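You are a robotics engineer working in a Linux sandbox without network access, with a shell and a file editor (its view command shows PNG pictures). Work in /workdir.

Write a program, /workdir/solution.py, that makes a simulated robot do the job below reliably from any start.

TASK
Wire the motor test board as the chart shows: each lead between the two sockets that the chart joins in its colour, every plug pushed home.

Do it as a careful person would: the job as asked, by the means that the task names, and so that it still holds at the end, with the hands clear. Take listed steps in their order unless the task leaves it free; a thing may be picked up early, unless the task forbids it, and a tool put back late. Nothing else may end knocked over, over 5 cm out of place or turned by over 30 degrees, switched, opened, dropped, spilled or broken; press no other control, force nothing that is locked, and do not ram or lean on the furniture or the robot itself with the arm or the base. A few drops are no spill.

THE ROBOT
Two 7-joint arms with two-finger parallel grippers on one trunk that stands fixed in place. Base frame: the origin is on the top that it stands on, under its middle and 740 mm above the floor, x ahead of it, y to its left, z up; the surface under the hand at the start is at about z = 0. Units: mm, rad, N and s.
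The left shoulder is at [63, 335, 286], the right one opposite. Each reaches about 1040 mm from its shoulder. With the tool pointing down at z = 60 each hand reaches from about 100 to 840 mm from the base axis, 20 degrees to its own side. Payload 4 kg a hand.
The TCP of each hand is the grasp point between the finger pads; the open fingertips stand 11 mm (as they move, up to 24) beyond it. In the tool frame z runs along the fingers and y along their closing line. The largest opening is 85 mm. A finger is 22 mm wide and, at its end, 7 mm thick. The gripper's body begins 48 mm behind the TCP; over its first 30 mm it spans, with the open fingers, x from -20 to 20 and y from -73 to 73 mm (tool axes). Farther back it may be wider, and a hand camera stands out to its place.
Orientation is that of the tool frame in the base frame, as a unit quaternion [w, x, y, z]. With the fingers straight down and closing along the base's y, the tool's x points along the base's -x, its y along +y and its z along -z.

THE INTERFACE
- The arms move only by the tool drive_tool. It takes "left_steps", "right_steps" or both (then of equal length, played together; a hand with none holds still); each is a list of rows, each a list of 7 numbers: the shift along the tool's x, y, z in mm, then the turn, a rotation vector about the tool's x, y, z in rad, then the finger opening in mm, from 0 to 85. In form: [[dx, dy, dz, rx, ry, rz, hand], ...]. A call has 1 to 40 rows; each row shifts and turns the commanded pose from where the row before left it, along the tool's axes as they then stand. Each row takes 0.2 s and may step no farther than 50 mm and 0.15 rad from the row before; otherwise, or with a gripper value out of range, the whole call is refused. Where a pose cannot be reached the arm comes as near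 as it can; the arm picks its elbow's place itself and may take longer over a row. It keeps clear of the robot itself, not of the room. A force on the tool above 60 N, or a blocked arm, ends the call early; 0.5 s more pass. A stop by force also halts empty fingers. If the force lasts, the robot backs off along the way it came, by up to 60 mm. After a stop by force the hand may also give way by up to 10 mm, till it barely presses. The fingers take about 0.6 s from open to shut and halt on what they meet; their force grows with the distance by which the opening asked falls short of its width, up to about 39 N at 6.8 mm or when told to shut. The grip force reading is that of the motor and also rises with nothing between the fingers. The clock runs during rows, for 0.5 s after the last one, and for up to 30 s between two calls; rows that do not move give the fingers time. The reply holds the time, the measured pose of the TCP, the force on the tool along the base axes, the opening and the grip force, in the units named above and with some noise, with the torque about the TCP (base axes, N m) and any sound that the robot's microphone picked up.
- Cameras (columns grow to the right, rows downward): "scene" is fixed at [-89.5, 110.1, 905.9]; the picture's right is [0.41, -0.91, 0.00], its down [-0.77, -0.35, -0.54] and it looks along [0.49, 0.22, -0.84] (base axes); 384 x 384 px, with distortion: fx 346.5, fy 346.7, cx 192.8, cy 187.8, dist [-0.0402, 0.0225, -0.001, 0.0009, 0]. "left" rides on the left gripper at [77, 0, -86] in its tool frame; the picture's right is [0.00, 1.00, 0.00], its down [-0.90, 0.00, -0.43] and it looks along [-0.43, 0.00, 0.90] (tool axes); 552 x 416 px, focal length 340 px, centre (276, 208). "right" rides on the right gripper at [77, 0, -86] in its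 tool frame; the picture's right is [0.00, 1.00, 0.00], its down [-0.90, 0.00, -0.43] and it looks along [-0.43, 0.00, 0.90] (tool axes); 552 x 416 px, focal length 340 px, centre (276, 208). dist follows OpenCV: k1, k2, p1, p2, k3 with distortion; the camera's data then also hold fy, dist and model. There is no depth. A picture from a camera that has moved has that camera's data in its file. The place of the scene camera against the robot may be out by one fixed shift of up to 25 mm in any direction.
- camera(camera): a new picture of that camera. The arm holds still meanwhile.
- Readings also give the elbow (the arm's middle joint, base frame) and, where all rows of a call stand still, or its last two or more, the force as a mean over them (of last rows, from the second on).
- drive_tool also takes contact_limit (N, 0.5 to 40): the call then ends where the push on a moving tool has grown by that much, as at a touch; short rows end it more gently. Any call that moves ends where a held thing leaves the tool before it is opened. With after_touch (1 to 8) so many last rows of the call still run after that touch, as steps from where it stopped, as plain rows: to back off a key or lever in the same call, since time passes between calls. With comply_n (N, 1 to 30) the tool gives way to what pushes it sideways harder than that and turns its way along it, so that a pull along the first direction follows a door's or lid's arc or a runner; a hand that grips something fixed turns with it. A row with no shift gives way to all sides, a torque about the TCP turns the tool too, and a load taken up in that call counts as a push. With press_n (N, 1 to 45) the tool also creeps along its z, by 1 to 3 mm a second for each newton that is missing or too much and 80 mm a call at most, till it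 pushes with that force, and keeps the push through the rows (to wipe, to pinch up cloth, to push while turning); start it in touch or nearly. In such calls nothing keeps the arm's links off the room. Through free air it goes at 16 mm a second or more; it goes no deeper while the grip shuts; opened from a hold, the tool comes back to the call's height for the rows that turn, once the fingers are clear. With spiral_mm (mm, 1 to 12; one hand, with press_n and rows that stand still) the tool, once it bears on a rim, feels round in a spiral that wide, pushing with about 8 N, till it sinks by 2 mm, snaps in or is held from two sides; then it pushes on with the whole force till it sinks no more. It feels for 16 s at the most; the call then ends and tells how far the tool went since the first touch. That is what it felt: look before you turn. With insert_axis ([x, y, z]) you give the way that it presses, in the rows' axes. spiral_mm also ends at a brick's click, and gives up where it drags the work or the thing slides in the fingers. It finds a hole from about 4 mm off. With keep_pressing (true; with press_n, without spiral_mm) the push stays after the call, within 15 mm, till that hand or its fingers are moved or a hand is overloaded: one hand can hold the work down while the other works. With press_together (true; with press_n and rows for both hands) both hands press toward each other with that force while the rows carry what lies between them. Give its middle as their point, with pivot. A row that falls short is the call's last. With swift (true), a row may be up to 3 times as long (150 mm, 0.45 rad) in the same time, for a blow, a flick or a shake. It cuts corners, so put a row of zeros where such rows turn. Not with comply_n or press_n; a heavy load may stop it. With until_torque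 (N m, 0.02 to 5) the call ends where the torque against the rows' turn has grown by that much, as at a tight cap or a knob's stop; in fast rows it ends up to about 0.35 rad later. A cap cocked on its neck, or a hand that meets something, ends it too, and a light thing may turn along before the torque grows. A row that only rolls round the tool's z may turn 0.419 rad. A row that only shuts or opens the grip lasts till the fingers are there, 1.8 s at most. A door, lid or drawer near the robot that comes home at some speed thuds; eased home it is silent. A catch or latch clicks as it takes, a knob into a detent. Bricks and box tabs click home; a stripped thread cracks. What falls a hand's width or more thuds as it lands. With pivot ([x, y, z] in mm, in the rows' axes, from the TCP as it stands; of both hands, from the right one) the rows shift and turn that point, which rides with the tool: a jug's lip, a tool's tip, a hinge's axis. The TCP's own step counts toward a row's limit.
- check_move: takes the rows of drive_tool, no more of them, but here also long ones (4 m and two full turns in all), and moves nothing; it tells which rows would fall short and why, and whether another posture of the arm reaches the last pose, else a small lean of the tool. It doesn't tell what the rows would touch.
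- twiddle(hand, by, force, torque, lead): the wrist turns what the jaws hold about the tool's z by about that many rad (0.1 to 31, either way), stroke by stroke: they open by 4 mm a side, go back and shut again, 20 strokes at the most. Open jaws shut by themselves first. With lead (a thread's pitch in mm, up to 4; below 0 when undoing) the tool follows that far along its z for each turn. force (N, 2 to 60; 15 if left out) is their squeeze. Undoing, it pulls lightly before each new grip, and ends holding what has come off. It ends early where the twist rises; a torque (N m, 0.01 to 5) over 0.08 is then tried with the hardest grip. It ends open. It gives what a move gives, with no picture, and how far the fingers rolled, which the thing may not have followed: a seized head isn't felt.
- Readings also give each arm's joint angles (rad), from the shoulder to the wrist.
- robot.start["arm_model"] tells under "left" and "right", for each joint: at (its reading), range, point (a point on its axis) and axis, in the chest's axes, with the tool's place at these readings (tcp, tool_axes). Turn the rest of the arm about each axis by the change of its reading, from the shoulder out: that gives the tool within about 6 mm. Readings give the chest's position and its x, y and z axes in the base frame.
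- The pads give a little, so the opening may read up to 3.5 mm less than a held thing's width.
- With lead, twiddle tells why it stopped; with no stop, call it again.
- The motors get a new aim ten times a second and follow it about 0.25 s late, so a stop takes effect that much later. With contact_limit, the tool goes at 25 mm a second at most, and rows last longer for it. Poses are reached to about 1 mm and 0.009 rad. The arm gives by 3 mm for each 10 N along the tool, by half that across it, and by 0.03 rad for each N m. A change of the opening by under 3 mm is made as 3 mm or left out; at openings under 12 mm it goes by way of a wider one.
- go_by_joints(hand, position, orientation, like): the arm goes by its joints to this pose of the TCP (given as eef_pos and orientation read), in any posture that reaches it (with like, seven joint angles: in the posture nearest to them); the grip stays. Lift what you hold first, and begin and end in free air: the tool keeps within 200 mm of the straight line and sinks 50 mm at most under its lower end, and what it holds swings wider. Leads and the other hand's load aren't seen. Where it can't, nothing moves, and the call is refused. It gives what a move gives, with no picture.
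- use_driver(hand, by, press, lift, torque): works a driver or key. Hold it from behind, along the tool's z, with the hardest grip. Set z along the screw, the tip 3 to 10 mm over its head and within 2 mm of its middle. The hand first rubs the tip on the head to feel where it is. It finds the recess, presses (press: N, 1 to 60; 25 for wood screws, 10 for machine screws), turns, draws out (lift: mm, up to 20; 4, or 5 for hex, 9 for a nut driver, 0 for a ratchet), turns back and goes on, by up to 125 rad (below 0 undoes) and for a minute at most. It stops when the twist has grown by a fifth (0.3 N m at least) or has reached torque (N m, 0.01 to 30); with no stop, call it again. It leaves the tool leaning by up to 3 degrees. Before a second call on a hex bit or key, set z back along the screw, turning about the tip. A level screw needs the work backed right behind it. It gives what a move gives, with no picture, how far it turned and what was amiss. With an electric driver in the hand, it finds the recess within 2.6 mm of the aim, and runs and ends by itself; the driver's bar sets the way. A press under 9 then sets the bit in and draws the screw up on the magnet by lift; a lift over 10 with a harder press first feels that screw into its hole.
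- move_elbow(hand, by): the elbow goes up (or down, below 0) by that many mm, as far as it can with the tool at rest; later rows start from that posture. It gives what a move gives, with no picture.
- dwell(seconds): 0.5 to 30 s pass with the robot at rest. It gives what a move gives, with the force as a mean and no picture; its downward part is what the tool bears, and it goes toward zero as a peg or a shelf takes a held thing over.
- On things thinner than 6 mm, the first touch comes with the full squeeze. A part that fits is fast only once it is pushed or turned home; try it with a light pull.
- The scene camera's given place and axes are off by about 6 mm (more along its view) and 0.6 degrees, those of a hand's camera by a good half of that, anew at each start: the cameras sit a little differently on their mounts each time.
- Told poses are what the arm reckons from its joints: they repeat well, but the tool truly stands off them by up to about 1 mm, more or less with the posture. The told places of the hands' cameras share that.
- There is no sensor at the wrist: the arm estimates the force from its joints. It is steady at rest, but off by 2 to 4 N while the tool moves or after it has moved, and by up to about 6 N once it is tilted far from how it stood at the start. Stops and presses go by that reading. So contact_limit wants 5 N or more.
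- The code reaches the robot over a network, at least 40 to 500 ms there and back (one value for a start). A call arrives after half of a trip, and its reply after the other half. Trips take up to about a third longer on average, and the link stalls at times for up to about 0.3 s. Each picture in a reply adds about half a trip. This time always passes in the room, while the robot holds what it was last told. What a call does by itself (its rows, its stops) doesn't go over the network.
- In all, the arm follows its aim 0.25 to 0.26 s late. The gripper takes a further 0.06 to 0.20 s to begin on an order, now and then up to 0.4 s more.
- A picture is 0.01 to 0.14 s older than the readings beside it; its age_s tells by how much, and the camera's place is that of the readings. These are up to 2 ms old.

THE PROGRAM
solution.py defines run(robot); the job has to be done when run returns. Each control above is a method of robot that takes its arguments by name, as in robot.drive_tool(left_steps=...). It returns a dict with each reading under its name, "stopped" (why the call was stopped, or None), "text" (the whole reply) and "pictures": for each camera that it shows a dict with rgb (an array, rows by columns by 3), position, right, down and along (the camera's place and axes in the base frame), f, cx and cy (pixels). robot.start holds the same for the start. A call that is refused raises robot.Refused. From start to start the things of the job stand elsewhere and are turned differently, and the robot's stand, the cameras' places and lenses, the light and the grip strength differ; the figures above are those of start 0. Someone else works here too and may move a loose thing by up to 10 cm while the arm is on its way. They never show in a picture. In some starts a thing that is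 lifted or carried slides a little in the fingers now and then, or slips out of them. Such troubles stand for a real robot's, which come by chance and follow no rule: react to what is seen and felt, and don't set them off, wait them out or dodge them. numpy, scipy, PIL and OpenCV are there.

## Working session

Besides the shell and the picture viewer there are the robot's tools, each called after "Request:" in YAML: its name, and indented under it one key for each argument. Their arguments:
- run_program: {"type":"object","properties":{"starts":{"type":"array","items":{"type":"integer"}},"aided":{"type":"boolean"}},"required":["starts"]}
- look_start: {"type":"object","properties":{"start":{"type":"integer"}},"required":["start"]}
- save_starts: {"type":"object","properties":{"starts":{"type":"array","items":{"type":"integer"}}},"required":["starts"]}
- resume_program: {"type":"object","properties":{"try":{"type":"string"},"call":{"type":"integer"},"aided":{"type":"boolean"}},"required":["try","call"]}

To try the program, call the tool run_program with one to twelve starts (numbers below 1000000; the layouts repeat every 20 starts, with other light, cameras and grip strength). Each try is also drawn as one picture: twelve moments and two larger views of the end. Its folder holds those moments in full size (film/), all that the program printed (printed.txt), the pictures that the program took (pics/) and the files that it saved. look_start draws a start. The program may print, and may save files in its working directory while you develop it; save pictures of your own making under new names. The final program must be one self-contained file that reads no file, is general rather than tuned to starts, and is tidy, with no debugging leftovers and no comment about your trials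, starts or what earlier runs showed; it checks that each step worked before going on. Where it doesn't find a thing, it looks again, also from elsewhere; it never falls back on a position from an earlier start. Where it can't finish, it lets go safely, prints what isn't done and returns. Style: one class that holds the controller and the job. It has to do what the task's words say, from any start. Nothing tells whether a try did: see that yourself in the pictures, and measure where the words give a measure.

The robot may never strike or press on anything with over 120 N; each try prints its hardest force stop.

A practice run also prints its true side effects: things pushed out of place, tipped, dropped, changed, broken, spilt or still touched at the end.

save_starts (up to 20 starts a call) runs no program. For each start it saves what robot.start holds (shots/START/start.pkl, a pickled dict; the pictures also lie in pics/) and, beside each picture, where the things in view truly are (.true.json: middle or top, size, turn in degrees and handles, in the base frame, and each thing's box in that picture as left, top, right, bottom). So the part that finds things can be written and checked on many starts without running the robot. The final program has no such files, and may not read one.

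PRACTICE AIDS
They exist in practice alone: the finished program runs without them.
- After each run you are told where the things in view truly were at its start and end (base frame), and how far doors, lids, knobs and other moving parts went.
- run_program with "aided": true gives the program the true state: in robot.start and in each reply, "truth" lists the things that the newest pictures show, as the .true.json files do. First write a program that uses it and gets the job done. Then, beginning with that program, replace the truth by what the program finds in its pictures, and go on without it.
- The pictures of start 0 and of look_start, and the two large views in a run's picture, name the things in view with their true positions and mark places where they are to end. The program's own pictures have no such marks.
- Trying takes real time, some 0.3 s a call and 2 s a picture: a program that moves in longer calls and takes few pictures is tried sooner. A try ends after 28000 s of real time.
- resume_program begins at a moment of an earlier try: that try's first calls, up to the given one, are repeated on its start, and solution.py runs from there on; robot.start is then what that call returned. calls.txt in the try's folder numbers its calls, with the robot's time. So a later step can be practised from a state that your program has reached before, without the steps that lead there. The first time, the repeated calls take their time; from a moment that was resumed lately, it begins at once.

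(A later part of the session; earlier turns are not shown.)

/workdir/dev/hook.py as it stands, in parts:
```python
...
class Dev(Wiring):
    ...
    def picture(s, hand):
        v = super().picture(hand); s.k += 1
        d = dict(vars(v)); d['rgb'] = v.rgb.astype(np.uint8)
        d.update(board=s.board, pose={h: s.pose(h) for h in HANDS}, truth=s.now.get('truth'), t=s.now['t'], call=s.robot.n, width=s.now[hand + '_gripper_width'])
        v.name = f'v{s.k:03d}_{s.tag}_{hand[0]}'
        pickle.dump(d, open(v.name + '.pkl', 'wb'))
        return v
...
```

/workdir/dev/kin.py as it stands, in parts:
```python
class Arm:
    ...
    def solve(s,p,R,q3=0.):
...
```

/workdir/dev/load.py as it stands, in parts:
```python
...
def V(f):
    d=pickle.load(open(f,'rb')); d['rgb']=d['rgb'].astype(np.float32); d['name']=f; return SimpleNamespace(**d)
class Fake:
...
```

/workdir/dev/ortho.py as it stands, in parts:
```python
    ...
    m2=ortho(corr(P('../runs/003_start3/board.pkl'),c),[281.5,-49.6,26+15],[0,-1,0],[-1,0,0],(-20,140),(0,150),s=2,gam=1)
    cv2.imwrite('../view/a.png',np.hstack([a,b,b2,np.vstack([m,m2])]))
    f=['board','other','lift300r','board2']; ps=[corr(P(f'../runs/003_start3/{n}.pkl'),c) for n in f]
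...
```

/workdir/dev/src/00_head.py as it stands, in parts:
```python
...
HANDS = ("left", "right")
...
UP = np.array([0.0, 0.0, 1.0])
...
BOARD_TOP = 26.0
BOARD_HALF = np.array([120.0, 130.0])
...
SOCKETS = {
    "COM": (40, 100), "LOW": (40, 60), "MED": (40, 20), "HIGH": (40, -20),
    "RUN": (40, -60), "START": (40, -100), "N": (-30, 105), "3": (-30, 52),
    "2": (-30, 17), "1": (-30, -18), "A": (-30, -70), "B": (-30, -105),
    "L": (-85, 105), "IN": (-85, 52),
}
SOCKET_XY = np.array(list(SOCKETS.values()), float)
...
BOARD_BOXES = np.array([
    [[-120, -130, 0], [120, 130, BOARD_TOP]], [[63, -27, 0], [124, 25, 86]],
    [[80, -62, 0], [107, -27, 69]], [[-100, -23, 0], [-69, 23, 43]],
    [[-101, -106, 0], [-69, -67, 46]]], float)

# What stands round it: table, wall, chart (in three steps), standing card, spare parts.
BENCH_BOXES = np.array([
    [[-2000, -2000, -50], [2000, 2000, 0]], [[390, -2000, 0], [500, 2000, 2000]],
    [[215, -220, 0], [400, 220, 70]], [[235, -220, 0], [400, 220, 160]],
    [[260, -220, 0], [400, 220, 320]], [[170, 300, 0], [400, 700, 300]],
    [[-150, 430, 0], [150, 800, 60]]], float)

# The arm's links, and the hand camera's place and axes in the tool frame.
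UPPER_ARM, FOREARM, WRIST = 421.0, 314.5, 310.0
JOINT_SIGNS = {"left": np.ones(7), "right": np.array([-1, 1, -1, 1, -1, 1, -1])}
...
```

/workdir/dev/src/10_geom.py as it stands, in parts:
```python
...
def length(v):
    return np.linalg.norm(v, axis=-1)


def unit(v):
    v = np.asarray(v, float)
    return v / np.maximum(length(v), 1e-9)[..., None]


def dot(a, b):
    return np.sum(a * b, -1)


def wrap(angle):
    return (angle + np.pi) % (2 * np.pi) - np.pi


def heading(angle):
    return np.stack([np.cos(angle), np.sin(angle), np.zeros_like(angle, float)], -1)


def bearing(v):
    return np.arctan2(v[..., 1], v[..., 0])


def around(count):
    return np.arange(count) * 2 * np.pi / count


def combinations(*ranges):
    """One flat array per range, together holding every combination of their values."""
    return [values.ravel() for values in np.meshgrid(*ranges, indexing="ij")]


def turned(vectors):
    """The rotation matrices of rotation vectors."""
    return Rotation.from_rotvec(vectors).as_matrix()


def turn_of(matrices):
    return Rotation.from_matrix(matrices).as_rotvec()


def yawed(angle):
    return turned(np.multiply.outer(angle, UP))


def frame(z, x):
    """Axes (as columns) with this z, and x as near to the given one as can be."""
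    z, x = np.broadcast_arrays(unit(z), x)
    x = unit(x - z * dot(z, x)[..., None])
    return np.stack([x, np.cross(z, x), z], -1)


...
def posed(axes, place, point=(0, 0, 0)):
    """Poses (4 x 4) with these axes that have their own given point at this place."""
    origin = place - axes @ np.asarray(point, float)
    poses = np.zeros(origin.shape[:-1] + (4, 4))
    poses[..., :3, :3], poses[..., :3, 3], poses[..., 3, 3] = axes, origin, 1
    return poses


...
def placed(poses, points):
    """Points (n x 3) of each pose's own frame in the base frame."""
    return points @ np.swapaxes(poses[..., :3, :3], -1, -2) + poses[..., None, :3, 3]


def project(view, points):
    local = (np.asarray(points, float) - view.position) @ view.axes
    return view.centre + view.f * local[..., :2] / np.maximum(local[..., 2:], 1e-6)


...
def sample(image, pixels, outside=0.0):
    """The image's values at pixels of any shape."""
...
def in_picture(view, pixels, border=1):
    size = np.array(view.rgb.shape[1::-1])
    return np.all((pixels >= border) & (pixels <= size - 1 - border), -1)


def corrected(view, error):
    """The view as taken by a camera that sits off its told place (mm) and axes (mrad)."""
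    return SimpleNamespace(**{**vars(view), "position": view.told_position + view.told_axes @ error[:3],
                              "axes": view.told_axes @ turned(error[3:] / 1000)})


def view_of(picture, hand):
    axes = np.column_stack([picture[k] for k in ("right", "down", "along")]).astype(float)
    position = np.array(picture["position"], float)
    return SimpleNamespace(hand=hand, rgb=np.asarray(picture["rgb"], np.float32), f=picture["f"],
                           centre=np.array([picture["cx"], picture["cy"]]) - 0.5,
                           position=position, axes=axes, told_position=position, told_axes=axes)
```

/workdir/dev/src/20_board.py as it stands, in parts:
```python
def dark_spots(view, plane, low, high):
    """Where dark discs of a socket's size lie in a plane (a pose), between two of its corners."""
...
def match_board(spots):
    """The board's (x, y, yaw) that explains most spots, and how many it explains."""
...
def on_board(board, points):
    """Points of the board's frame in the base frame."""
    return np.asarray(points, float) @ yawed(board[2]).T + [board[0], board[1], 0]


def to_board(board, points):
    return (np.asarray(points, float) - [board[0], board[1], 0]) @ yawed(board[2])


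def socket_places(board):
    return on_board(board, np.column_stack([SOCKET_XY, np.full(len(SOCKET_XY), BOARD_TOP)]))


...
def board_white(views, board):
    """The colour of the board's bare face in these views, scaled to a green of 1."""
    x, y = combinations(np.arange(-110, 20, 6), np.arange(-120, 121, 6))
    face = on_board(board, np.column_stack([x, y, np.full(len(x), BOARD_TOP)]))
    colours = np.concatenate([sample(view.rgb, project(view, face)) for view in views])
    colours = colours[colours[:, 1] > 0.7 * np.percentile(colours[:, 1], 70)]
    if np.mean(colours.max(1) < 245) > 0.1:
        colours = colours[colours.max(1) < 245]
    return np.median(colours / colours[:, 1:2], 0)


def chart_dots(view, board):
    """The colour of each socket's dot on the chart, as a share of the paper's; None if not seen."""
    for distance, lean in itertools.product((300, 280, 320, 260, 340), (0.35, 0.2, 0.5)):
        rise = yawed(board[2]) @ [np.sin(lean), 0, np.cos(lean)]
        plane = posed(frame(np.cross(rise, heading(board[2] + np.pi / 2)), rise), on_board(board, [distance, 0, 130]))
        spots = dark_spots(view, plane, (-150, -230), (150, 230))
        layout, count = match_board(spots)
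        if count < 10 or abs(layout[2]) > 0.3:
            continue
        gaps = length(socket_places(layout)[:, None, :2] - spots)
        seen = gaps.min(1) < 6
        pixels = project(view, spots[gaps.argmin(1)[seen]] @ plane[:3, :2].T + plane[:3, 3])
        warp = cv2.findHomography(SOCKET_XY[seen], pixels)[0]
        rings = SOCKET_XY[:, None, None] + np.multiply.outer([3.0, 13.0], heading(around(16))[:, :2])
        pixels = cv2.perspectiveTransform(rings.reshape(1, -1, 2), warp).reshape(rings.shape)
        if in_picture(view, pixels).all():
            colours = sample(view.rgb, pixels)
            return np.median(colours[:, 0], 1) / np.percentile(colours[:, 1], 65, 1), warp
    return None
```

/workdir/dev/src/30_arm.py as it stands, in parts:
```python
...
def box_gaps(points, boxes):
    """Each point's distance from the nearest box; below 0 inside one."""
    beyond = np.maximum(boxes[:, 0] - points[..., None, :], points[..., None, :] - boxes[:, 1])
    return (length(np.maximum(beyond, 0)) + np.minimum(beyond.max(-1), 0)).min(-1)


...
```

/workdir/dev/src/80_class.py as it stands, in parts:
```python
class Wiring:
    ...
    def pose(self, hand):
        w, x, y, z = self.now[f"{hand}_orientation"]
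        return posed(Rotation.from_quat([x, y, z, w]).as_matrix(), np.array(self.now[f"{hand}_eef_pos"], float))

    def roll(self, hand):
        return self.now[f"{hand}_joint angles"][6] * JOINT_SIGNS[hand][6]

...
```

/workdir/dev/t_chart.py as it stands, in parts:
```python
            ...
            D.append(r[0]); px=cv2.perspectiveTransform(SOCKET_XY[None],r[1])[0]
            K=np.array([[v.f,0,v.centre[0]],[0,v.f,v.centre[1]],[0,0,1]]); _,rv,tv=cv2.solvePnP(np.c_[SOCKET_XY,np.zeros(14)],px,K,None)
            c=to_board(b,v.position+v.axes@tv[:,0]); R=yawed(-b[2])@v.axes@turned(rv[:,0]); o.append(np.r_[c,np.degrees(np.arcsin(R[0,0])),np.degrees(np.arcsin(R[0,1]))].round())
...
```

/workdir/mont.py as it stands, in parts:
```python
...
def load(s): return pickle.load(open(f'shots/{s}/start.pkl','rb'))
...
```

View /workdir/view/a.png

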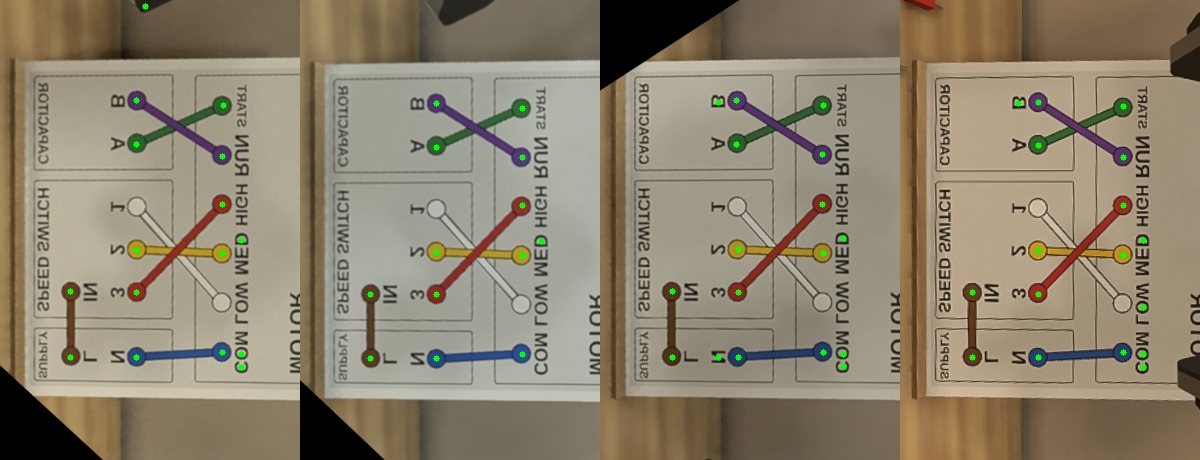

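```bash
cd /workdir/dev; python - <<'E'
s=open('src/20_board.py').read()
a=s.index('    for distance, lean in'); b=s.index('        warp = cv2')
s=s[:a]+'''    for lean, scale in itertools.product((0.35, 0.15, 0.55), (1.22, 1.28, 1.16, 1.34, 1.1, 1.04)):
        rise = yawed(board[2]) @ [np.sin(lean), 0, np.cos(lean)]
        plane = posed(frame(np.cross(rise, heading(board[2] + np.pi / 2)), rise), on_board(board, [300, 0, 150]))
        plane[:3, :2] *= scale / 1.1
        spots = dark_spots(view, plane, (-150, -230), (150, 230))
        layout, count = match_board(spots / 1.1)
        if count < 10 or abs(layout[2]) > 0.3:
            continue
        gaps = length(socket_places(layout)[:, None, :2] - spots / 1.1)
        seen = gaps.min(1) < 6
        pixels = project(view, spots[gaps.argmin(1)[seen]] @ plane[:3, :2].T + plane[:3, 3])
'''+s[b:]
s=s.replace("        plane[:3, :2] *= scale / 1.1\n","").replace("spots / 1.1","spots / scale").replace("[3.0, 13.0]","[3.0, 11.0]")
open('src/20_board.py','w').write(s)
E
sed -i 's/np.c_\[SOCKET_XY,np.zeros(14)\]/np.c_[SOCKET_XY*1.22,np.zeros(14)]/' t_chart.py; python t_chart.py | head -19; cat > t2.py <<'E'
from load import *
ims=[]
for d in ('010_start0','010_start15','010_start16','009_start4'):
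    vs=[V(f) for f in sorted(glob.glob(f'../runs/{d}/v*')) if 'top' in f or 'chart' in f][::-1]; board=vs[0].board
    Y,X=np.meshgrid(np.arange(750,-520,-1.5),np.arange(420,-260,-1.5)); P=on_board(board,np.stack([X,Y,0*X],-1)); im=np.zeros(X.shape+(3,),np.uint8); best=np.full(X.shape,1e9)
    for v in vs:
        px=project(v,P); c=length(px-[276,170])+300*('chart' in v.name); ok=in_picture(v,px)&((px[...,1]<255)|(abs(px[...,0]-276)<100))&(c<best); im[ok]=sample(v.rgb,px)[ok]; best[ok]=c[ok]
    im=im[:,:,::-1].copy()
    for x in range(-200,401,100): cv2.line(im,(0,int((420-x)/1.5)),(999,int((420-x)/1.5)),(0,255,0),1); cv2.putText(im,str(x),(0,int((420-x)/1.5)),0,.4,(0,0,255),1)
    for y in range(-500,701,100): cv2.line(im,(int((750-y)/1.5),0),(int((750-y)/1.5),999),(0,255,0),1); cv2.putText(im,str(y),(int((750-y)/1.5),445),0,.4,(0,0,255),1)
    ims.append(im)
cv2.imwrite('../view/a.png',np.vstack([np.hstack(ims[:2]),np.hstack(ims[2:])]))
E
python t2.py
```

```text
9_start4 [1.07 1.   0.83] [0.93 1.   0.95] [308.   3. 153.  18.  -0.] [309.   3. 152.  18.  -0.]
0_start0 [1.01 1.   0.87] [1.06 1.   0.85] [307.  -1. 152.  18.  -0.] [306.  -2. 153.  18.  -0.]
_start12 [0.98 1.   0.91] [1.02 1.   0.92] [307.   1. 153.  18.   0.] [308.   1. 153.  18.  -0.]
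_start15 [1.03 1.   0.88] [1.04 1.   0.87] [307.  -1. 153.  17.  -0.] [309.   1. 153.  18.  -0.]
_start16 [1.11 1.   0.83] [1.09 1.   0.82] [308.   0. 154.  18.  -0.] [308.   1. 154.  18.   0.]
_start19 [1.05 1.   0.88] [1.03 1.   0.87] [307.   1. 154.  17.  -0.] [307.   1. 153.  18.  -0.]
0_start2 [1.07 1.   0.86] [1.06 1.   0.86] [307.   1. 154.  17.  -0.] [311.   0. 152.  18.  -0.]
_start25 [1.06 1.   0.85] [1.04 1.   0.86] [308.  -0. 152.  18.  -0.] [308.   1. 153.  18.   0.]
_start33 [1.01 1.   0.91] [1.03 1.   0.88] [306.   3. 153.  17.   1.] [308.   3. 152.  18.  -0.]
0_start7 [1.01 1.   0.91] [1.02 1.   0.92] [308.   1. 153.  18.  -0.] [308.   2. 153.  18.   0.]
[[0.24 0.44 0.89 0.01 0.01 0.01]
 [1.12 1.12 1.15 0.01 0.01 0.01]
 [1.09 0.91 0.2  0.02 0.01 0.02]
 [0.89 0.27 0.24 0.01 0.01 0.01]
 [0.53 0.31 0.78 0.01 0.01 0.01]
 [0.29 0.61 0.32 0.01 0.01 0.01]
 [0.54 0.34 0.2  0.01 0.01 0.01]]
wood 49 [163. 140. 111.] [0.39 0.34 0.27] [0.39 0.33 0.26] [0.4  0.34 0.28]
board 25 [212. 212. 214.] [0.33 0.33 0.33] [0.33 0.33 0.33] [0.34 0.34 0.34]
```

View /workdir/view/a.png

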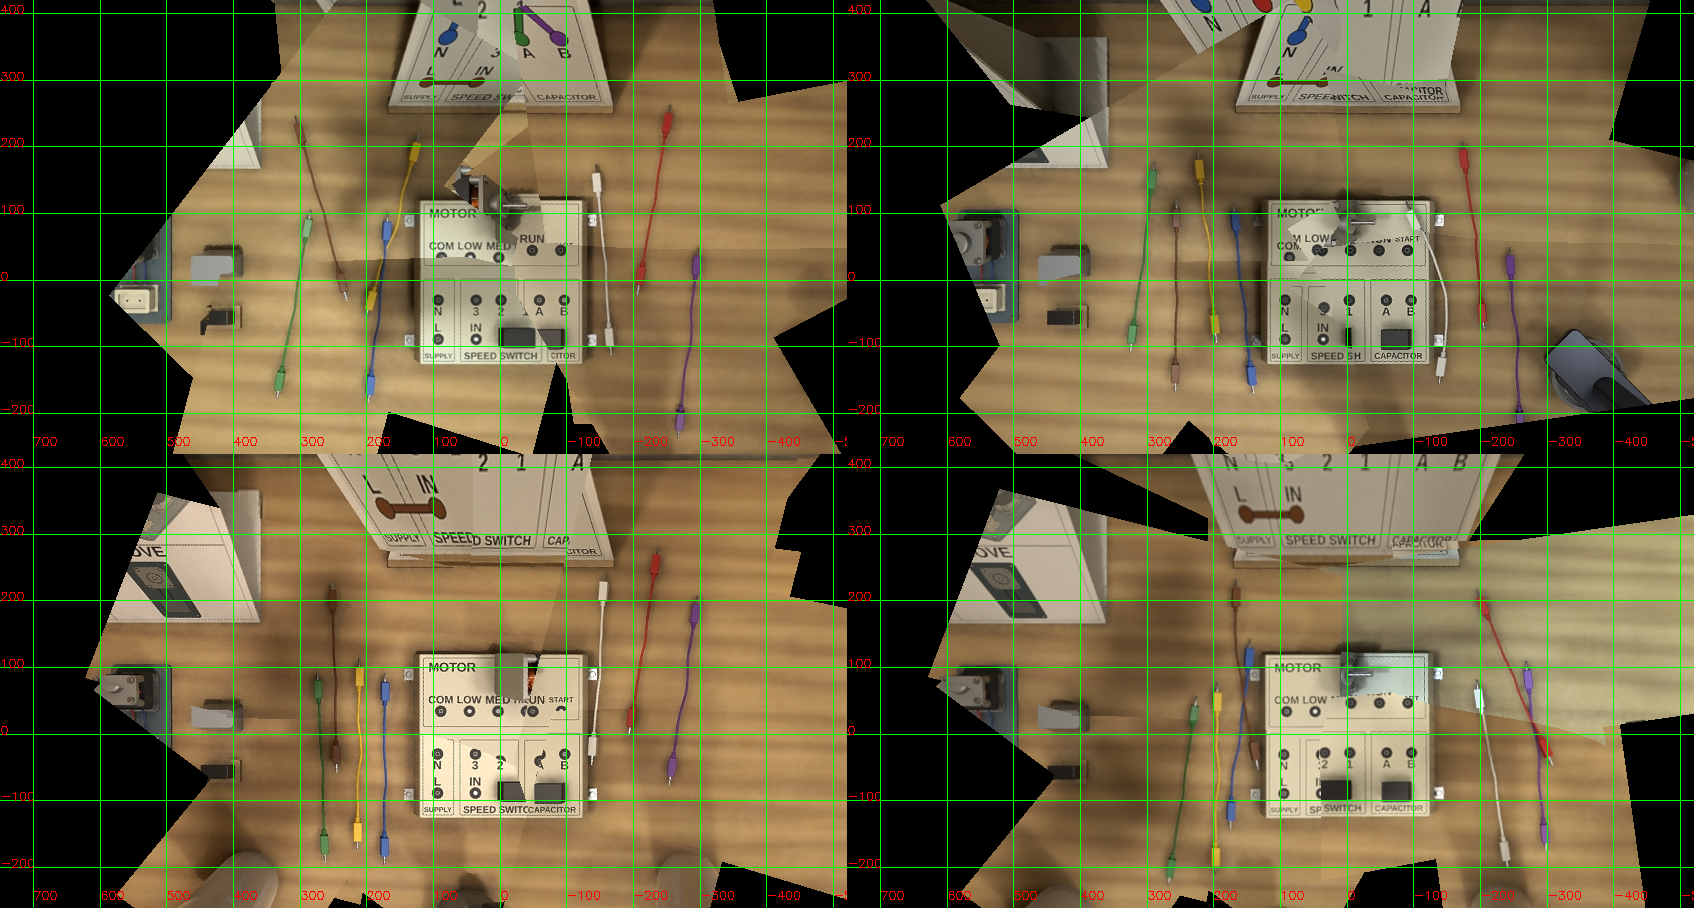

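```bash
cd /workdir/dev; python - <<'E'
s=open('src/00_head.py').read()
a=s.index("    [[-2000, -2000, -50]"); b=s.index("\n# The arm's links")
s=s[:a]+'''    [[-2000, -2000, -50], [2000, 2000, 0]], [[410, -2000, 0], [500, 2000, 2000]],
    [[248, -172, 0], [410, 172, 70]], [[277, -172, 0], [410, 172, 160]],
    [[305, -172, 0], [410, 172, 370]], [[165, 355, 0], [410, 750, 100]],
    [[200, 355, 0], [410, 750, 300]], [[-80, 383, 0], [110, 800, 70]]], float)
'''+s[b:]
s=s.replace("standing card, spare parts","standing card (two), spare parts")
open('src/00_head.py','w').write(s)
E
cat >> load.py <<'E'
import json
def truth(n):
    out={}
    for f in glob.glob(f'/workdir/shots/{n%20}/pics/*.true.json'):
        for t in json.load(open(f))['things']:
            if t['name'].endswith('plug'): out[(t['name'].split()[0],*t['centre'])]=t
    return [(k[0],np.array(k[1:]),t) for k,t in out.items()]
def load_run(d):
    st=pickle.load(open(d+'/state.pkl','rb')); vs=[V(f) for f in sorted(glob.glob(d+'/v*.pkl'))]
    return st,vs,int(d.rstrip('/').split('start')[-1])
def survey():
    for d in sorted(glob.glob('/workdir/runs/009_start*')+glob.glob('/workdir/runs/010_start*')):
        st,vs,n=load_run(d); b=st['board']
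        W={h:board_white([v for v in vs if 'cal' in v.name and v.hand==h][-4:],b) for h in HANDS}
        vs=[corrected(v,st['camera_error'][v.hand]) for v in vs]
        for v in vs: v.white=W[v.hand]
        yield n,b,vs
E
cat > t2.py <<'E'
from load import *
import matplotlib; matplotlib.use('Agg'); import matplotlib.pyplot as plt
E
python t2.py 2>&1 | tail -1; cat > t2.py <<'E'
from load import *
C={}
for n,b,vs in survey():
    for v in vs:
        im=cv2.GaussianBlur(v.rgb,(0,0),.8)/v.white
        def add(k,P):
            p=project(v,P); ok=in_picture(v,p,5)&(p[...,1]<255); C.setdefault(k,[]).extend(sample(im,p)[ok])
        if 'top' in v.name:
            for c,p,t in truth(n): add(c,p+[0,0,5]+np.outer(np.linspace(-8,8,5),heading(np.radians(t['yaw']+90))))
            x,y=combinations(np.arange(-100,200,17.),[-370,-350,360.]); add('wood',on_board(b,np.c_[x,y,0*x]))
        add('board',on_board(b,np.c_[np.full(20,0),np.linspace(-115,115,20),np.full(20,26)]))
im=np.full((900,900,3),40,np.uint8); col=dict(blue=(255,80,0),brown=(30,70,140),white=(255,255,255),yellow=(0,255,255),red=(0,0,255),green=(0,200,0),purple=(200,0,160),wood=(120,170,200),board=(160,160,160))
for k,c in C.items():
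    c=np.array(c); a=(c[:,0]-c[:,1]/2-c[:,2]/2)/c.sum(1); bb=(c[:,1]-c[:,2])*.866/c.sum(1); h=np.degrees(np.arctan2(bb,a)); s=np.hypot(a,bb)
    print(k,len(c),'hue',np.percentile(h,[3,25,50,75,97]).round(),'sat',np.percentile(s,[3,25,50,75,97]).round(3)*100,'val',np.percentile(c.mean(1),[3,50,97]).round())
    for x,y in zip(a,bb): cv2.circle(im,(int(400+x*900),int(450-y*900)),1,col[k],-1)
cv2.imwrite('../view/a.png',im[50:800,100:900])
E
python t2.py
```

```text
ModuleNotFoundError: No module named 'matplotlib'
board 1810 hue [-171. -128.   41.   54.  161.] sat [0.1 0.3 0.6 1.2 2.8] val [125. 179. 240.]
blue 124 hue [-137. -136. -135. -135. -133.] sat [22.8 27.2 29.2 33.8 37.4] val [ 71. 128. 152.]
brown 144 hue [ 3. 11. 16. 21. 24.] sat [ 6.1  9.4 14.7 21.1 26.9] val [ 44.  86. 141.]
white 176 hue [-135. -131. -128. -123. -108.] sat [1.1 2.  2.5 3.1 4.1] val [165. 211. 255.]
yellow 140 hue [44. 46. 48. 49. 54.] sat [15.2 23.4 28.9 34.4 39. ] val [ 76. 147. 202.]
red 163 hue [-4. -2. -0.  1.  7.] sat [19.4 29.3 35.5 42.  47. ] val [ 73.  99. 145.]
wood 836 hue [22. 31. 33. 34. 36.] sat [ 4.3 10.7 11.5 12.2 14. ] val [ 84. 128. 177.]
green 10 hue [126. 127. 128. 129. 130.] sat [20.1 20.5 22.2 23.6 24. ] val [64. 66. 77.]
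```

View /workdir/view/a.png

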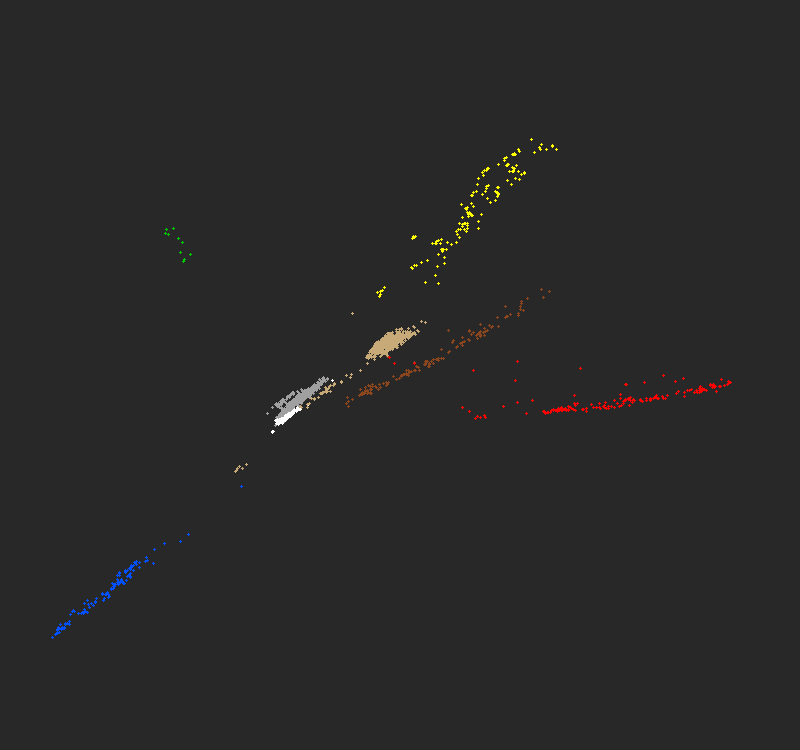

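```bash
cd /workdir/dev; python - <<'E'
s=open('src/00_head.py').read()
s=s.replace("\n# The arm's links",'''
# Lead colours: hue and its leeway (degrees), least saturation. The board's face is cream.
HUES = {"red": (4, 10, 0.13), "brown": (23, 8, 0.06), "yellow": (51, 8, 0.16), "green": (124, 30, 0.06),
        "blue": (-137, 20, 0.09), "purple": (-91, 20, 0.07)}
COLOURS = (*HUES, "white")
CREAM = np.array([1.012, 1.0, 0.932])

# A plug, about the middle of its square body, with z along its pin (mm).
BODY_HALF = np.array([6.0, 6.0, 15.0])
PIN_RADIUS, PIN_TIP = 2.0, 29.5
LEAD_SPAN = 238.0

# The arm's links''')
open('src/00_head.py','w').write(s)
s=open('src/20_board.py').read()
s=s.replace('''"""The colour of the board's bare face in these views, scaled to a green of 1."""''','''"""How white looks in these views of the board, scaled to a green of 1."""''').replace("return np.median(colours / colours[:, 1:2], 0)","return np.median(colours / colours[:, 1:2], 0) / CREAM")
s=s.replace('''def chart_dots(view, board):
    """The colour of each socket's dot on the chart, as a share of the paper's; None if not seen."""''','''def chart_pairs(view, board):
    """The two sockets that the chart joins in each colour; None if it cannot be read."""''')
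a=s.index('        rings = SOCKET_XY[:, None, None]')
s=s[:a]+'''        rings = SOCKET_XY[:, None, None] + np.multiply.outer([3.0, 11.0], heading(around(16))[:, :2])
        colours = sample(view.rgb, cv2.perspectiveTransform(rings.reshape(1, -1, 2), warp).reshape(rings.shape))
        dots = 160 * np.median(colours[:, 0], 1) / (np.percentile(colours[:, 1], 65, 1) + 1)
        likes = np.array([likeness(dots, colour) for colour in COLOURS])
        pairs = {colour: [name for name, best, like in zip(SOCKETS, likes.argmax(0), likes.max(0))
                          if best == index and like > 0.3] for index, colour in enumerate(COLOURS)}
        if all(len(pair) == 2 for pair in pairs.values()):
            return pairs
    return None
'''
open('src/20_board.py','w').write(s)
E
cat > src/15_colour.py <<'E'


def ramp(x):
    return np.clip(0.5 + x, 0, 1)


def likeness(rgb, colour):
    """How much (0 to 1) white-balanced colours look like a lead's."""
    red, green, blue = np.moveaxis(rgb, -1, 0)
    total = red + green + blue
    tint = (red - (green + blue) / 2 + 0.866j * (green - blue)) / (total + 25)
    if colour == "white":
        return ramp((0.03 - np.abs(tint)) / 0.06) * ramp((total - 210) / 120)
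    hue, leeway, least = HUES[colour]
    off = np.degrees(np.abs(wrap(np.angle(tint) - np.radians(hue))))
    return ramp((leeway - off) / (0.8 * leeway)) * ramp((np.abs(tint) - least) / (0.7 * least))


def coloured(view, colour):
    """The view's map of where this colour is."""
    if colour not in view.maps:
        view.maps[colour] = likeness(cv2.GaussianBlur(view.rgb, (0, 0), 0.7) / view.white, colour).astype(np.float32)
    return view.maps[colour]
E
python - <<'E'
s=open('/workdir/dev/src/10_geom.py').read()
s=s.replace("position=position, axes=axes, told_position=position, told_axes=axes)","position=position, axes=axes, told_position=position, told_axes=axes, maps={})")
open('/workdir/dev/src/10_geom.py','w').write(s)
s=open('/workdir/dev/load.py').read()
s=s.replace("d['name']=f;","d['name']=f; d['maps']={};")
open('/workdir/dev/load.py','w').write(s)
s=open('/workdir/dev/hook.py').read()
s=s.replace("d = dict(vars(v));","d = dict(vars(v)); d['maps'] = {};")
open('/workdir/dev/hook.py','w').write(s)
E
cat > src/25_plug.py <<'E'


# Places about a plug (along its pin, across it) that have its colour (+) or have not (-).
PLUG_PATTERN = np.array(
    [[along, across, 0.8 / 8] for along in (-11, -4, 4, 11) for across in (-3, 3)]
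    + [[along, 0, 0.2 / 2] for along in (-20, -25)]
    + [[along, across, -0.6 / 6] for along in (-10, 0, 10) for across in (-12, 12)]
    + [[23, across, -0.3 / 3] for across in (-3, 0, 3)] + [[-26, across, -0.1 / 2] for across in (-7, 7)])


def plug_scores(views, colour, middles, pins):
    """How well plugs with these middles and pin directions match each view; nan outside it."""
    scores = []
    for view in views:
        across = unit(np.cross(pins, middles - view.position))
        points = middles[:, None] + pins[:, None] * PLUG_PATTERN[:, :1] + across[:, None] * PLUG_PATTERN[:, 1:2]
        score = sample(coloured(view, colour), project(view, points)) @ PLUG_PATTERN[:, 2]
        scores.append(np.where(in_sight(view, middles), score, np.nan))
    return np.array(scores)


def in_sight(view, points):
    """Whether points lie in the picture, and not where the open fingers show in it."""
    pixels = project(view, points)
    aside, below = np.abs(pixels[..., 0] - view.centre[0]), pixels[..., 1] - view.centre[1]
    return in_picture(view, pixels, 10) & ((below < 45) | (aside < 100))


def agreed(scores):
    """The views' mean score, lowered by their worst one and where few of them see the place."""
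    count = np.isfinite(scores).sum(0)
    worst = np.nan_to_num(scores, nan=1.0).min(0)
    return (np.nansum(scores, 0) + worst * (count > 0)) / (count + 1 + 0.3 * (count < len(scores)))


def find_plugs(views, colour, places, pins, most=2, least=0.3):
    """The best plugs of a colour among these places and pin directions, as (score, middle, pin)."""
    hits = agreed(np.array([np.where(in_sight(view, places), sample(coloured(view, colour), project(view, places)), np.nan)
                            for view in views]))
    places = places[hits > 0.25]
    if not len(places):
        return []
    places = places[::-(-len(places) // 12000)]
    scores = np.array([agreed(plug_scores(views, colour, places, np.broadcast_to(pin, places.shape))) for pin in pins])
    pins, scores = pins[scores.argmax(0)], scores.max(0)
    found = []
    while len(found) < most and scores.max() > least:
        best = scores.argmax()
        found.append((scores[best], places[best], pins[best]))
        scores[length(places - places[best]) < 26] = 0
    return found


def plug_outline(eye):
    """Points on the edges of a plug as seen from eye (in its frame): place, way outwards, and
    whether the plug's colour ends there."""
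    points, ways, ends = [], [], []
    for along, (a, b) in enumerate(((1, 2), (0, 2), (0, 1))):
        for signs in itertools.product((-1, 1), repeat=2):
            corner = np.zeros(3)
            corner[[a, b]] = signs * BODY_HALF[[a, b]]
            facing = (signs * unit(eye - corner)[[a, b]])
            inner = facing.min() > 0.3
            if facing.max() > 0 and (inner or facing.min() < 0):
                way = unit(np.cross(np.eye(3)[along], eye - corner))
                for share in np.linspace(-0.75, 0.75, 7 if along == 2 else 4):
                    points.append(corner + np.eye(3)[along] * BODY_HALF[along] * share)
                    ways.append(way * np.sign(way @ corner))
                    ends.append(not inner)
    across = unit(np.cross(UP, eye))
    onward = np.cross(unit(eye), across)
    for along, way in [*itertools.product((23, 25, 27), (across, -across))] + [(PIN_TIP - PIN_RADIUS, onward)] * 2:
        points.append(UP * along + way * PIN_RADIUS)
        ways.append(way)
        ends.append(False)
    return np.array(points), np.array(ways), np.array(ends)


def plug_edges(view, colour, plug, reach):
    """The outline's points, their image normals, the edges found near them and how clear those are."""
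    points, ways, ends = plug_outline((view.position - plug[:3, 3]) @ plug[:3, :3])
    pixels = project(view, placed(plug, points))
    normals = project(view, placed(plug, points + ways)) - pixels
    scale, normals = length(normals).mean(), unit(normals)
    offsets = np.arange(-16, 16.1, 0.5)
    lines = pixels[:, None] + normals[:, None] * offsets[:, None]
    shades = np.sqrt(sample(cv2.GaussianBlur(view.rgb, (0, 0), 0.6), lines) + 10)
    own = sample(coloured(view, colour), lines)
    change = length(np.roll(shades, 1, 1) - np.roll(shades, -1, 1))
    border = np.where(ends[:, None], 0.1 + np.maximum(np.roll(own, 4, 1) - np.roll(own, -4, 1), 0), 0.5)
    window = np.where(ends, reach, min(reach, 1.0))[:, None] * scale + 0.5
    strength = change * border * np.exp(-(offsets / window) ** 2 / 2) * (np.abs(offsets) < 14)
    peak = offsets[strength.argmax(1)]
    near = change ** 3 * (np.abs(offsets - peak[:, None]) < 1.1) + 1e-9
    shift = near @ offsets / near.sum(1)
    clear = np.tanh(strength.max(1) / 0.5) * np.where(ends, 1.0, 0.5) * in_picture(view, pixels, 4)
    return points, normals, pixels + normals * shift[:, None], clear


def fit_plug(views, colour, plug, leeway, expected=None):
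    """Fit a plug's pose to its edges in the views. It is held to the expected pose (else the
    first) by leeway: mm along and rad about that pose's own axes. Gives the pose and its support."""
    expected = plug if expected is None else expected
    back = np.linalg.inv(expected) @ plug
    state = np.concatenate([back[:3, 3], turn_of(back[:3, :3])])
    nudges = np.vstack([np.zeros(6), np.eye(6) * 1e-3])
    for reach in (2.5, 2.0, 1.4, 1.0, 0.7, 0.7):
        poses = expected @ posed(turned((state + nudges)[:, 3:]), (state + nudges)[:, :3])
        edges = [plug_edges(view, colour, poses[0], reach) for view in views]
        misses = np.concatenate([dot(project(view, placed(poses, points)) - found, normals)
                                 for view, (points, normals, found, _) in zip(views, edges)], 1)
        clear = np.concatenate([edge[3] for edge in edges])
        slopes, step = (misses[1:] - misses[0]).T / 1e-3, np.zeros(6)
        for _ in range(3):
            weights = clear / (1 + ((misses[0] + slopes @ step) / reach) ** 2)
            step = -np.linalg.solve((slopes.T * weights) @ slopes + np.diag(np.power(leeway, -2.0)),
                                    (slopes.T * weights) @ misses[0] + state * np.power(leeway, -2.0))
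        state += step
    support = weights.sum() / sum(len(edge[3]) for edge in edges)
    return expected @ posed(turned(state[3:]), state[:3]), support


def lying_plugs(views, colour, board, low, high):
    """The plugs of a colour that lie between two corners (board frame), on the table or the board."""
    x, y, z = combinations(np.arange(low[0], high[0], 2.5), np.arange(low[1], high[1], 2.5), [8.0, BOARD_TOP + 8])
    places = np.column_stack([x, y, z])
    raised = np.all(np.abs(places[:, :2]) < BOARD_HALF + 3, 1)
    free = box_gaps(places, np.concatenate([BOARD_BOXES[1:], BENCH_BOXES[1:]])) > 2
    places = on_board(board, places[free & (raised == (z > BOARD_TOP))])
    plugs = []
    for score, middle, pin in find_plugs(views, colour, places, heading(around(32)), most=3):
        seeing = [view for view in views if in_sight(view, middle)]
        plug, support = fit_plug(seeing, colour, posed(frame(pin, UP), middle - 2 * UP), [2, 4, 4, 0.3, 0.04, 0.03])
        plugs.append(SimpleNamespace(pose=plug, score=score, support=support))
    return plugs
E
cat > t_lie.py <<'E'
from load import *
for n,b,vs in survey():
    t0=time.time(); tv=[v for v in vs if 'top' in v.name]; T=truth(n); o=[]
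    pr=[chart_pairs(v,b) for v in vs if 'chart' in v.name]
    for c in COLOURS:
        for p in lying_plugs(tv,c,b,(-260,-400),(320,380)):
            m=p.pose[:3,3]; e=[(length(m-q),t) for cc,q,t in T if cc==c]; d,t=min(e,key=lambda x:x[0]) if e else (99,None)
            mid=[q for cc,q,t in T if cc==c]
            s=f"{c[:3]} {p.score:.2f}/{p.support:.2f}"
            if d<30: s+=f" e{d:.1f} a{np.degrees(wrap(2*(bearing(p.pose[:3,2])-np.radians(t['yaw']+90)))/2):.0f}"+('' if len(mid)<2 or (m-np.mean(mid,0))@p.pose[:3,2]>0 else ' FLIP')
            else: s+=f" @{to_board(b,m).round().astype(int)}"
            o.append(s)
    print(n,pr[0]==pr[1]!=None,f'{time.time()-t0:.1f}s',' | '.join(o))
print(pr[0])
E
python t_lie.py
```

```text
4 True 3.6s red 0.91/0.52 e3.8 a-1 | red 0.91/0.57 e6.2 a-0 | red 0.49/0.21 @[ 167 -219    7] | bro 0.80/0.51 e5.7 a-0 | bro 0.75/0.43 e5.4 a0 | bro 0.57/0.22 @[ 18 156   5] | yel 0.85/0.41 e5.1 a1 | yel 0.83/0.45 e7.4 a5 | yel 0.45/0.20 @[ 20 192   6] | gre 0.82/0.47 @[ 28 230   5] | gre 0.82/0.49 @[-196  265    5] | blu 0.87/0.54 e6.2 a2 | blu 0.86/0.62 e4.6 a1 | blu 0.50/0.29 @[ 84 147   6] | pur 0.83/0.56 @[-145 -295    5] | pur 0.80/0.53 @[  80 -272    5] | whi 0.71/0.51 e6.7 a-2 | whi 0.68/0.52 e4.3 a-0 | whi 0.47/0.39 @[ 84 142   6]
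0 True 3.4s red 0.91/0.58 e4.6 a-0 | red 0.87/0.64 e5.6 a1 | red 0.52/0.29 @[ 205 -249    6] | bro 0.86/0.59 e6.0 a-0 | bro 0.82/0.52 e3.7 a-2 | bro 0.78/0.31 @[121  33   6] | yel 0.75/0.44 e5.3 a-5 | yel 0.74/0.33 e4.2 a3 | yel 0.35/0.14 @[ 93 153   6] | gre 0.90/0.58 @[-147  330    4] | gre 0.81/0.48 @[ 76 289   7] | blu 0.83/0.59 e5.5 a2 | blu 0.83/0.63 e5.1 a0 | blu 0.32/0.16 @[-118  195    6] | pur 0.76/0.55 @[  20 -293    5] | pur 0.75/0.40 @[-206 -269    5] | whi 0.71/0.33 e4.4 a-6 | whi 0.70/0.37 e4.1 a5 | whi 0.50/0.21 @[133  30   6]
12 True 3.3s red 0.91/0.52 e3.5 a-2 | red 0.89/0.47 e5.6 a5 | red 0.53/0.23 @[  44 -173    5] | bro 0.84/0.43 e4.2 a0 | bro 0.79/0.51 e2.1 a-2 | bro 0.52/0.25 @[ 28 316   6] | yel 0.86/0.41 e6.2 a-6 | yel 0.83/0.38 e3.0 a6 | yel 0.46/0.27 @[  8 141   6] | gre 0.85/0.45 @[130 281   5] | gre 0.84/0.46 @[-98 314   5] | blu 0.91/0.47 e5.7 a-4 | blu 0.90/0.55 e3.4 a3 | blu 0.32/0.23 @[ 73 189   5] | pur 0.91/0.58 @[-123 -202    4] | pur 0.84/0.55 @[  99 -255    5] | pur 0.36/0.22 @[  74 -244    6] | whi 0.84/0.48 e3.8 a-2 | whi 0.75/0.51 e6.2 a-1 | whi 0.42/0.21 @[ -83 -140    6]
15 True 3.6s red 0.90/0.52 e3.9 a2 | red 0.84/0.60 e5.1 a-1 | red 0.53/0.21 @[ -19 -204    5] | bro 0.80/0.50 e5.1 a-0 | bro 0.80/0.48 e4.3 a-1 | bro 0.52/0.25 @[-109  261    5] | yel 0.81/0.49 e5.0 a3 | yel 0.74/0.41 e3.5 a-5 | yel 0.38/0.22 @[135 224   5] | gre 0.86/0.49 @[-79 321   5] | gre 0.83/0.50 @[150 293   5] | blu 0.90/0.57 e4.7 a3 | blu 0.85/0.49 e4.5 a-1 | blu 0.44/0.25 @[-112  144    6] | pur 0.81/0.55 @[  20 -245    7] | pur 0.75/0.20 @[-203 -258    6] | whi 0.76/0.32 e2.4 a-7 | whi 0.56/0.40 @[ -96 -142    6] | whi 0.50/0.25 @[-160 -316    6]
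16 True 4.1s red 0.91/0.55 e5.2 a-1 | red 0.90/0.55 e5.3 a2 | red 0.55/0.20 @[ 227 -226    6] | bro 0.82/0.49 e4.5 a0 | bro 0.78/0.54 e4.5 a-1 | bro 0.51/0.28 e27.5 a-3 FLIP | yel 0.91/0.45 e5.4 a0 | yel 0.91/0.48 e6.1 a4 | yel 0.51/0.31 @[-113  219    6] | gre 0.89/0.54 @[-161  264    5] | gre 0.85/0.50 @[ 65 273   6] | blu 0.91/0.56 e5.4 a-0 | blu 0.87/0.57 e5.7 a3 | blu 0.42/0.17 @[-129  178    6] | pur 0.86/0.50 @[ 178 -291    5] | pur 0.79/0.43 @[ -50 -257    5] | whi 0.82/0.42 e5.0 a4 | whi 0.72/0.38 e4.6 a-3 | whi 0.47/0.45 @[114 115  32]
19 True 3.5s red 0.90/0.57 e4.9 a1 | red 0.90/0.51 e4.3 a-2 | red 0.47/0.27 @[ 147 -224    6] | bro 0.86/0.61 e4.5 a-0 | bro 0.86/0.50 e4.9 a-1 | bro 0.60/0.21 @[187 273   6] | yel 0.84/0.44 e4.7 a-1 | yel 0.74/0.51 e5.9 a4 | yel 0.50/0.23 @[-27 232   6] | gre 0.89/0.58 @[-176  304    5] | gre 0.85/0.47 @[ 48 276   7] | gre 0.32/0.28 @[ 21 276   6] | blu 0.91/0.56 e6.4 a2 | blu 0.84/0.52 e4.8 a-2 | blu 0.51/0.26 @[-10 155   5] | pur 0.83/0.58 @[  46 -264    5] | pur 0.82/0.56 @[-179 -290    5] | whi 0.80/0.50 e5.7 a2 | whi 0.75/0.42 e6.1 a-1 | whi 0.50/0.53 @[-111 -116   32]
2 True 4.0s red 0.91/0.53 e4.4 a1 | red 0.87/0.62 e6.2 a-2 | red 0.53/0.24 @[  40 -214    5] | bro 0.78/0.49 e2.6 a1 | bro 0.66/0.52 e5.6 a-1 | bro 0.51/0.24 @[-165  220    6] | yel 0.82/0.45 e3.1 a4 | yel 0.67/0.42 e6.8 a-3 | yel 0.39/0.24 @[  4 207   5] | gre 0.81/0.44 @[-92 299   6] | gre 0.80/0.52 @[141 312   6] | gre 0.31/0.22 @[-60 298   5] | blu 0.91/0.52 e6.0 a-1 | blu 0.84/0.55 e3.9 a4 | blu 0.41/0.22 @[ 66 171   6] | pur 0.86/0.54 @[ 220 -204    5] | pur 0.83/0.58 @[  -4 -246    4] | whi 0.78/0.53 e4.6 a-1 | whi 0.76/0.52 e5.8 a0 | whi 0.62/0.35 @[-156 -313    6]
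25 True 3.9s red 0.91/0.54 e2.4 a2 | red 0.90/0.52 e7.3 a2 | red 0.52/0.21 @[  -1 -199    5] | bro 0.84/0.45 e5.4 a0 | bro 0.78/0.44 e3.7 a1 | bro 0.51/0.18 @[   7 -193    6] | yel 0.86/0.49 e3.8 a3 | yel 0.80/0.46 e7.7 a-1 | yel 0.41/0.23 @[-115  199    6] | gre 0.83/0.44 @[-10 315   5] | gre 0.80/0.44 @[213 266   6] | blu 0.86/0.50 e3.3 a4 | blu 0.82/0.53 e6.7 a2 | blu 0.33/0.21 @[-156  144    6] | pur 0.88/0.41 @[-147 -258    6] | pur 0.79/0.44 @[  71 -325    5] | pur 0.38/0.18 @[-128 -266    6] | whi 0.84/0.54 e6.4 a1 | whi 0.76/0.51 e3.8 a-1 | whi 0.42/0.39 @[-96 139   6]
33 True 3.3s red 0.91/0.52 e2.8 a-1 | red 0.90/0.46 e9.7 a2 | red 0.39/0.23 @[ 214 -257    6] | bro 0.83/0.55 e3.7 a1 | bro 0.82/0.55 e6.2 a0 | bro 0.56/0.20 @[230 270   6] | yel 0.84/0.46 e4.6 a4 | yel 0.84/0.40 e5.2 a1 | yel 0.48/0.21 @[-11 225   6] | gre 0.87/0.49 @[187 252   6] | gre 0.84/0.48 @[-34 307   4] | gre 0.39/0.16 @[-10 298   5] | blu 0.86/0.54 e6.3 a0 | blu 0.85/0.49 e5.0 a4 | blu 0.48/0.25 @[-138  151    6] | pur 0.88/0.51 @[ 229 -187    5] | pur 0.83/0.52 @[  25 -283    6] | pur 0.34/0.24 @[  41 -276    6] | whi 0.74/0.42 e7.8 a1 | whi 0.68/0.41 e3.3 a-4 | whi 0.56/0.26 @[-112  -32   32]
7 True 3.9s red 0.89/0.57 e5.1 a0 | red 0.86/0.59 e5.8 a0 | red 0.43/0.23 @[  99 -167    5] | bro 0.80/0.57 e5.9 a-2 | bro 0.68/0.43 e4.2 a3 | bro 0.53/0.21 @[ 86 241   6] | yel 0.83/0.51 @[-146  262    4] | yel 0.79/0.55 e6.2 a-0 | yel 0.42/0.24 @[ 51 228   6] | gre 0.84/0.50 e5.0 a3 | gre 0.82/0.49 e5.5 a-1 | blu 0.91/0.57 e6.2 a1 | blu 0.84/0.51 @[-203  124    5] | blu 0.51/0.22 @[-177  135    5] | pur 0.86/0.36 @[  17 -328    5] | pur 0.82/0.33 @[-199 -248    5] | pur 0.31/0.25 @[-169 -254    5] | whi 0.75/0.43 e3.9 a6 | whi 0.67/0.36 e2.2 a3 | whi 0.50/0.23 e25.5 a6 FLIP
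{'red': ['HIGH', '3'], 'brown': ['L', 'IN'], 'yellow': ['MED', '2'], 'green': ['START', 'A'], 'blue': ['COM', 'N'], 'purple': ['RUN', 'B'], 'white': ['LOW', '1']}
```

```bash
cd /workdir/dev; cat >> load.py <<'E'
def crop(v,colour,T,half=32,size=200,maps=True,text=''):
    c=project(v,T[:3,3]); sc=v.f/((T[:3,3]-v.position)@v.axes[:,2]); k=size/(2*half*sc)
    M=np.array([[k,0,size/2-k*c[0]],[0,k,size/2-k*c[1]]]); im=cv2.warpAffine(np.clip(v.rgb,0,255).astype(np.uint8),M,(size,size),flags=cv2.INTER_CUBIC)[:,:,::-1].copy()
    pts,ways,ends=plug_outline((v.position-T[:3,3])@T[:3,:3])
    for p,e in zip(project(v,placed(T,pts))@M[:,:2].T+M[:,2],ends): cv2.circle(im,tuple((p*8).astype(int).tolist()),8,(0,255,0) if e else (255,0,255),-1,cv2.LINE_AA,3)
    cv2.putText(im,text,(2,12),0,.4,(0,255,255),1)
    if not maps: return im
    m=cv2.warpAffine(coloured(v,colour),M,(size,size)); return np.vstack([im,np.repeat((m*255).astype(np.uint8)[...,None],3,2)])
def sheet(ims,cols,out='/workdir/view/a.png'):
    ims=list(ims)
    while len(ims)%cols: ims.append(np.zeros_like(ims[0]))
    cv2.imwrite(out,np.vstack([np.hstack(ims[i:i+cols]) for i in range(0,len(ims),cols)]))
def old(f,x=np.load('/workdir/runs/005_start3/x.npy')):
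    r=pickle.load(open(f,'rb')); h,p=list(r['pictures'].items())[0]; v=corrected(view_of(p,h),x[:6] if h=='right' else x[7:13]); v.white=np.array([1.03,1,.93]); v.truth=r.get('truth'); return v
E
cat > t2.py <<'E'
from load import *
ims=[];E=[]
for n,b,vs in survey():
    if n not in (0,15,16): continue
    tv=[v for v in vs if 'top' in v.name]; T=truth(n)
    for c in ('yellow','brown','white','red'):
        ps=lying_plugs(tv,c,b,(-260,-400),(320,380))[:2]
        print(c,length(ps[0].pose[:3,3]-ps[1].pose[:3,3]).round(),[((q-p.pose[:3,3])@p.pose[:3,:3]).round(1) for p in ps for cc,q,t in T if cc==c and length(q-p.pose[:3,3])<20])
        p=ps[1]; v=[v for v in tv if in_sight(v,p.pose[:3,3])][0]; ims.append(crop(v,c,p.pose))
for f,c,pin in (('plug100',[245,132,6],[-1,0,0]),('plug40',[245,132,6],[-1,0,0])):
    v=old(f'../runs/003_start3/{f}.pkl'); T,s=fit_plug([v],'blue',posed(frame(np.array(pin,float),UP),np.array(c,float)+[4,0,0]),[1,4,4,.3,.04,.03]); print(T[:3,3],s); ims.append(crop(v,'blue',T))
sheet(ims,7)
E
python t2.py
```

```text
yellow 229.0 [array([ 1.4, -1. ,  5. ]), array([1.8, 1.6, 3.4])]
brown 229.0 [array([ 1.8, -0.3,  5.7]), array([0.5, 0.4, 3.6])]
white 229.0 [array([ 0.8, -0.8,  4.2]), array([0.7, 1.2, 3.8])]
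red 228.0 [array([ 1.3, -0.1,  4.5]), array([0.4, 0.7, 5.5])]
yellow 229.0 [array([1.9, 1. , 4.5]), array([ 0.7, -0.4,  3.4])]
brown 229.0 [array([0.8, 0.9, 4.9]), array([1.3, 0.4, 4.1])]
white 33.0 [array([ 0.4, -1.4,  1.9])]
red 229.0 [array([1.8, 0.9, 3.4]), array([ 0.5, -0.4,  5.1])]
yellow 227.0 [array([ 2. , -0.7,  4.9]), array([2. , 0.4, 5.7])]
brown 229.0 [array([0.4, 0.4, 4.5]), array([ 0.3, -0.2,  4.5])]
white 229.0 [array([ 1.9, -1. ,  4.5]), array([1.8, 1.1, 4.1])]
red 228.0 [array([1.5, 1.1, 4.9]), array([ 1.8, -1.5,  4.7])]
[249.25 133.51   5.74] 0.4580452832631643
[248.98 133.56   5.5 ] 0.42508579617515446
```

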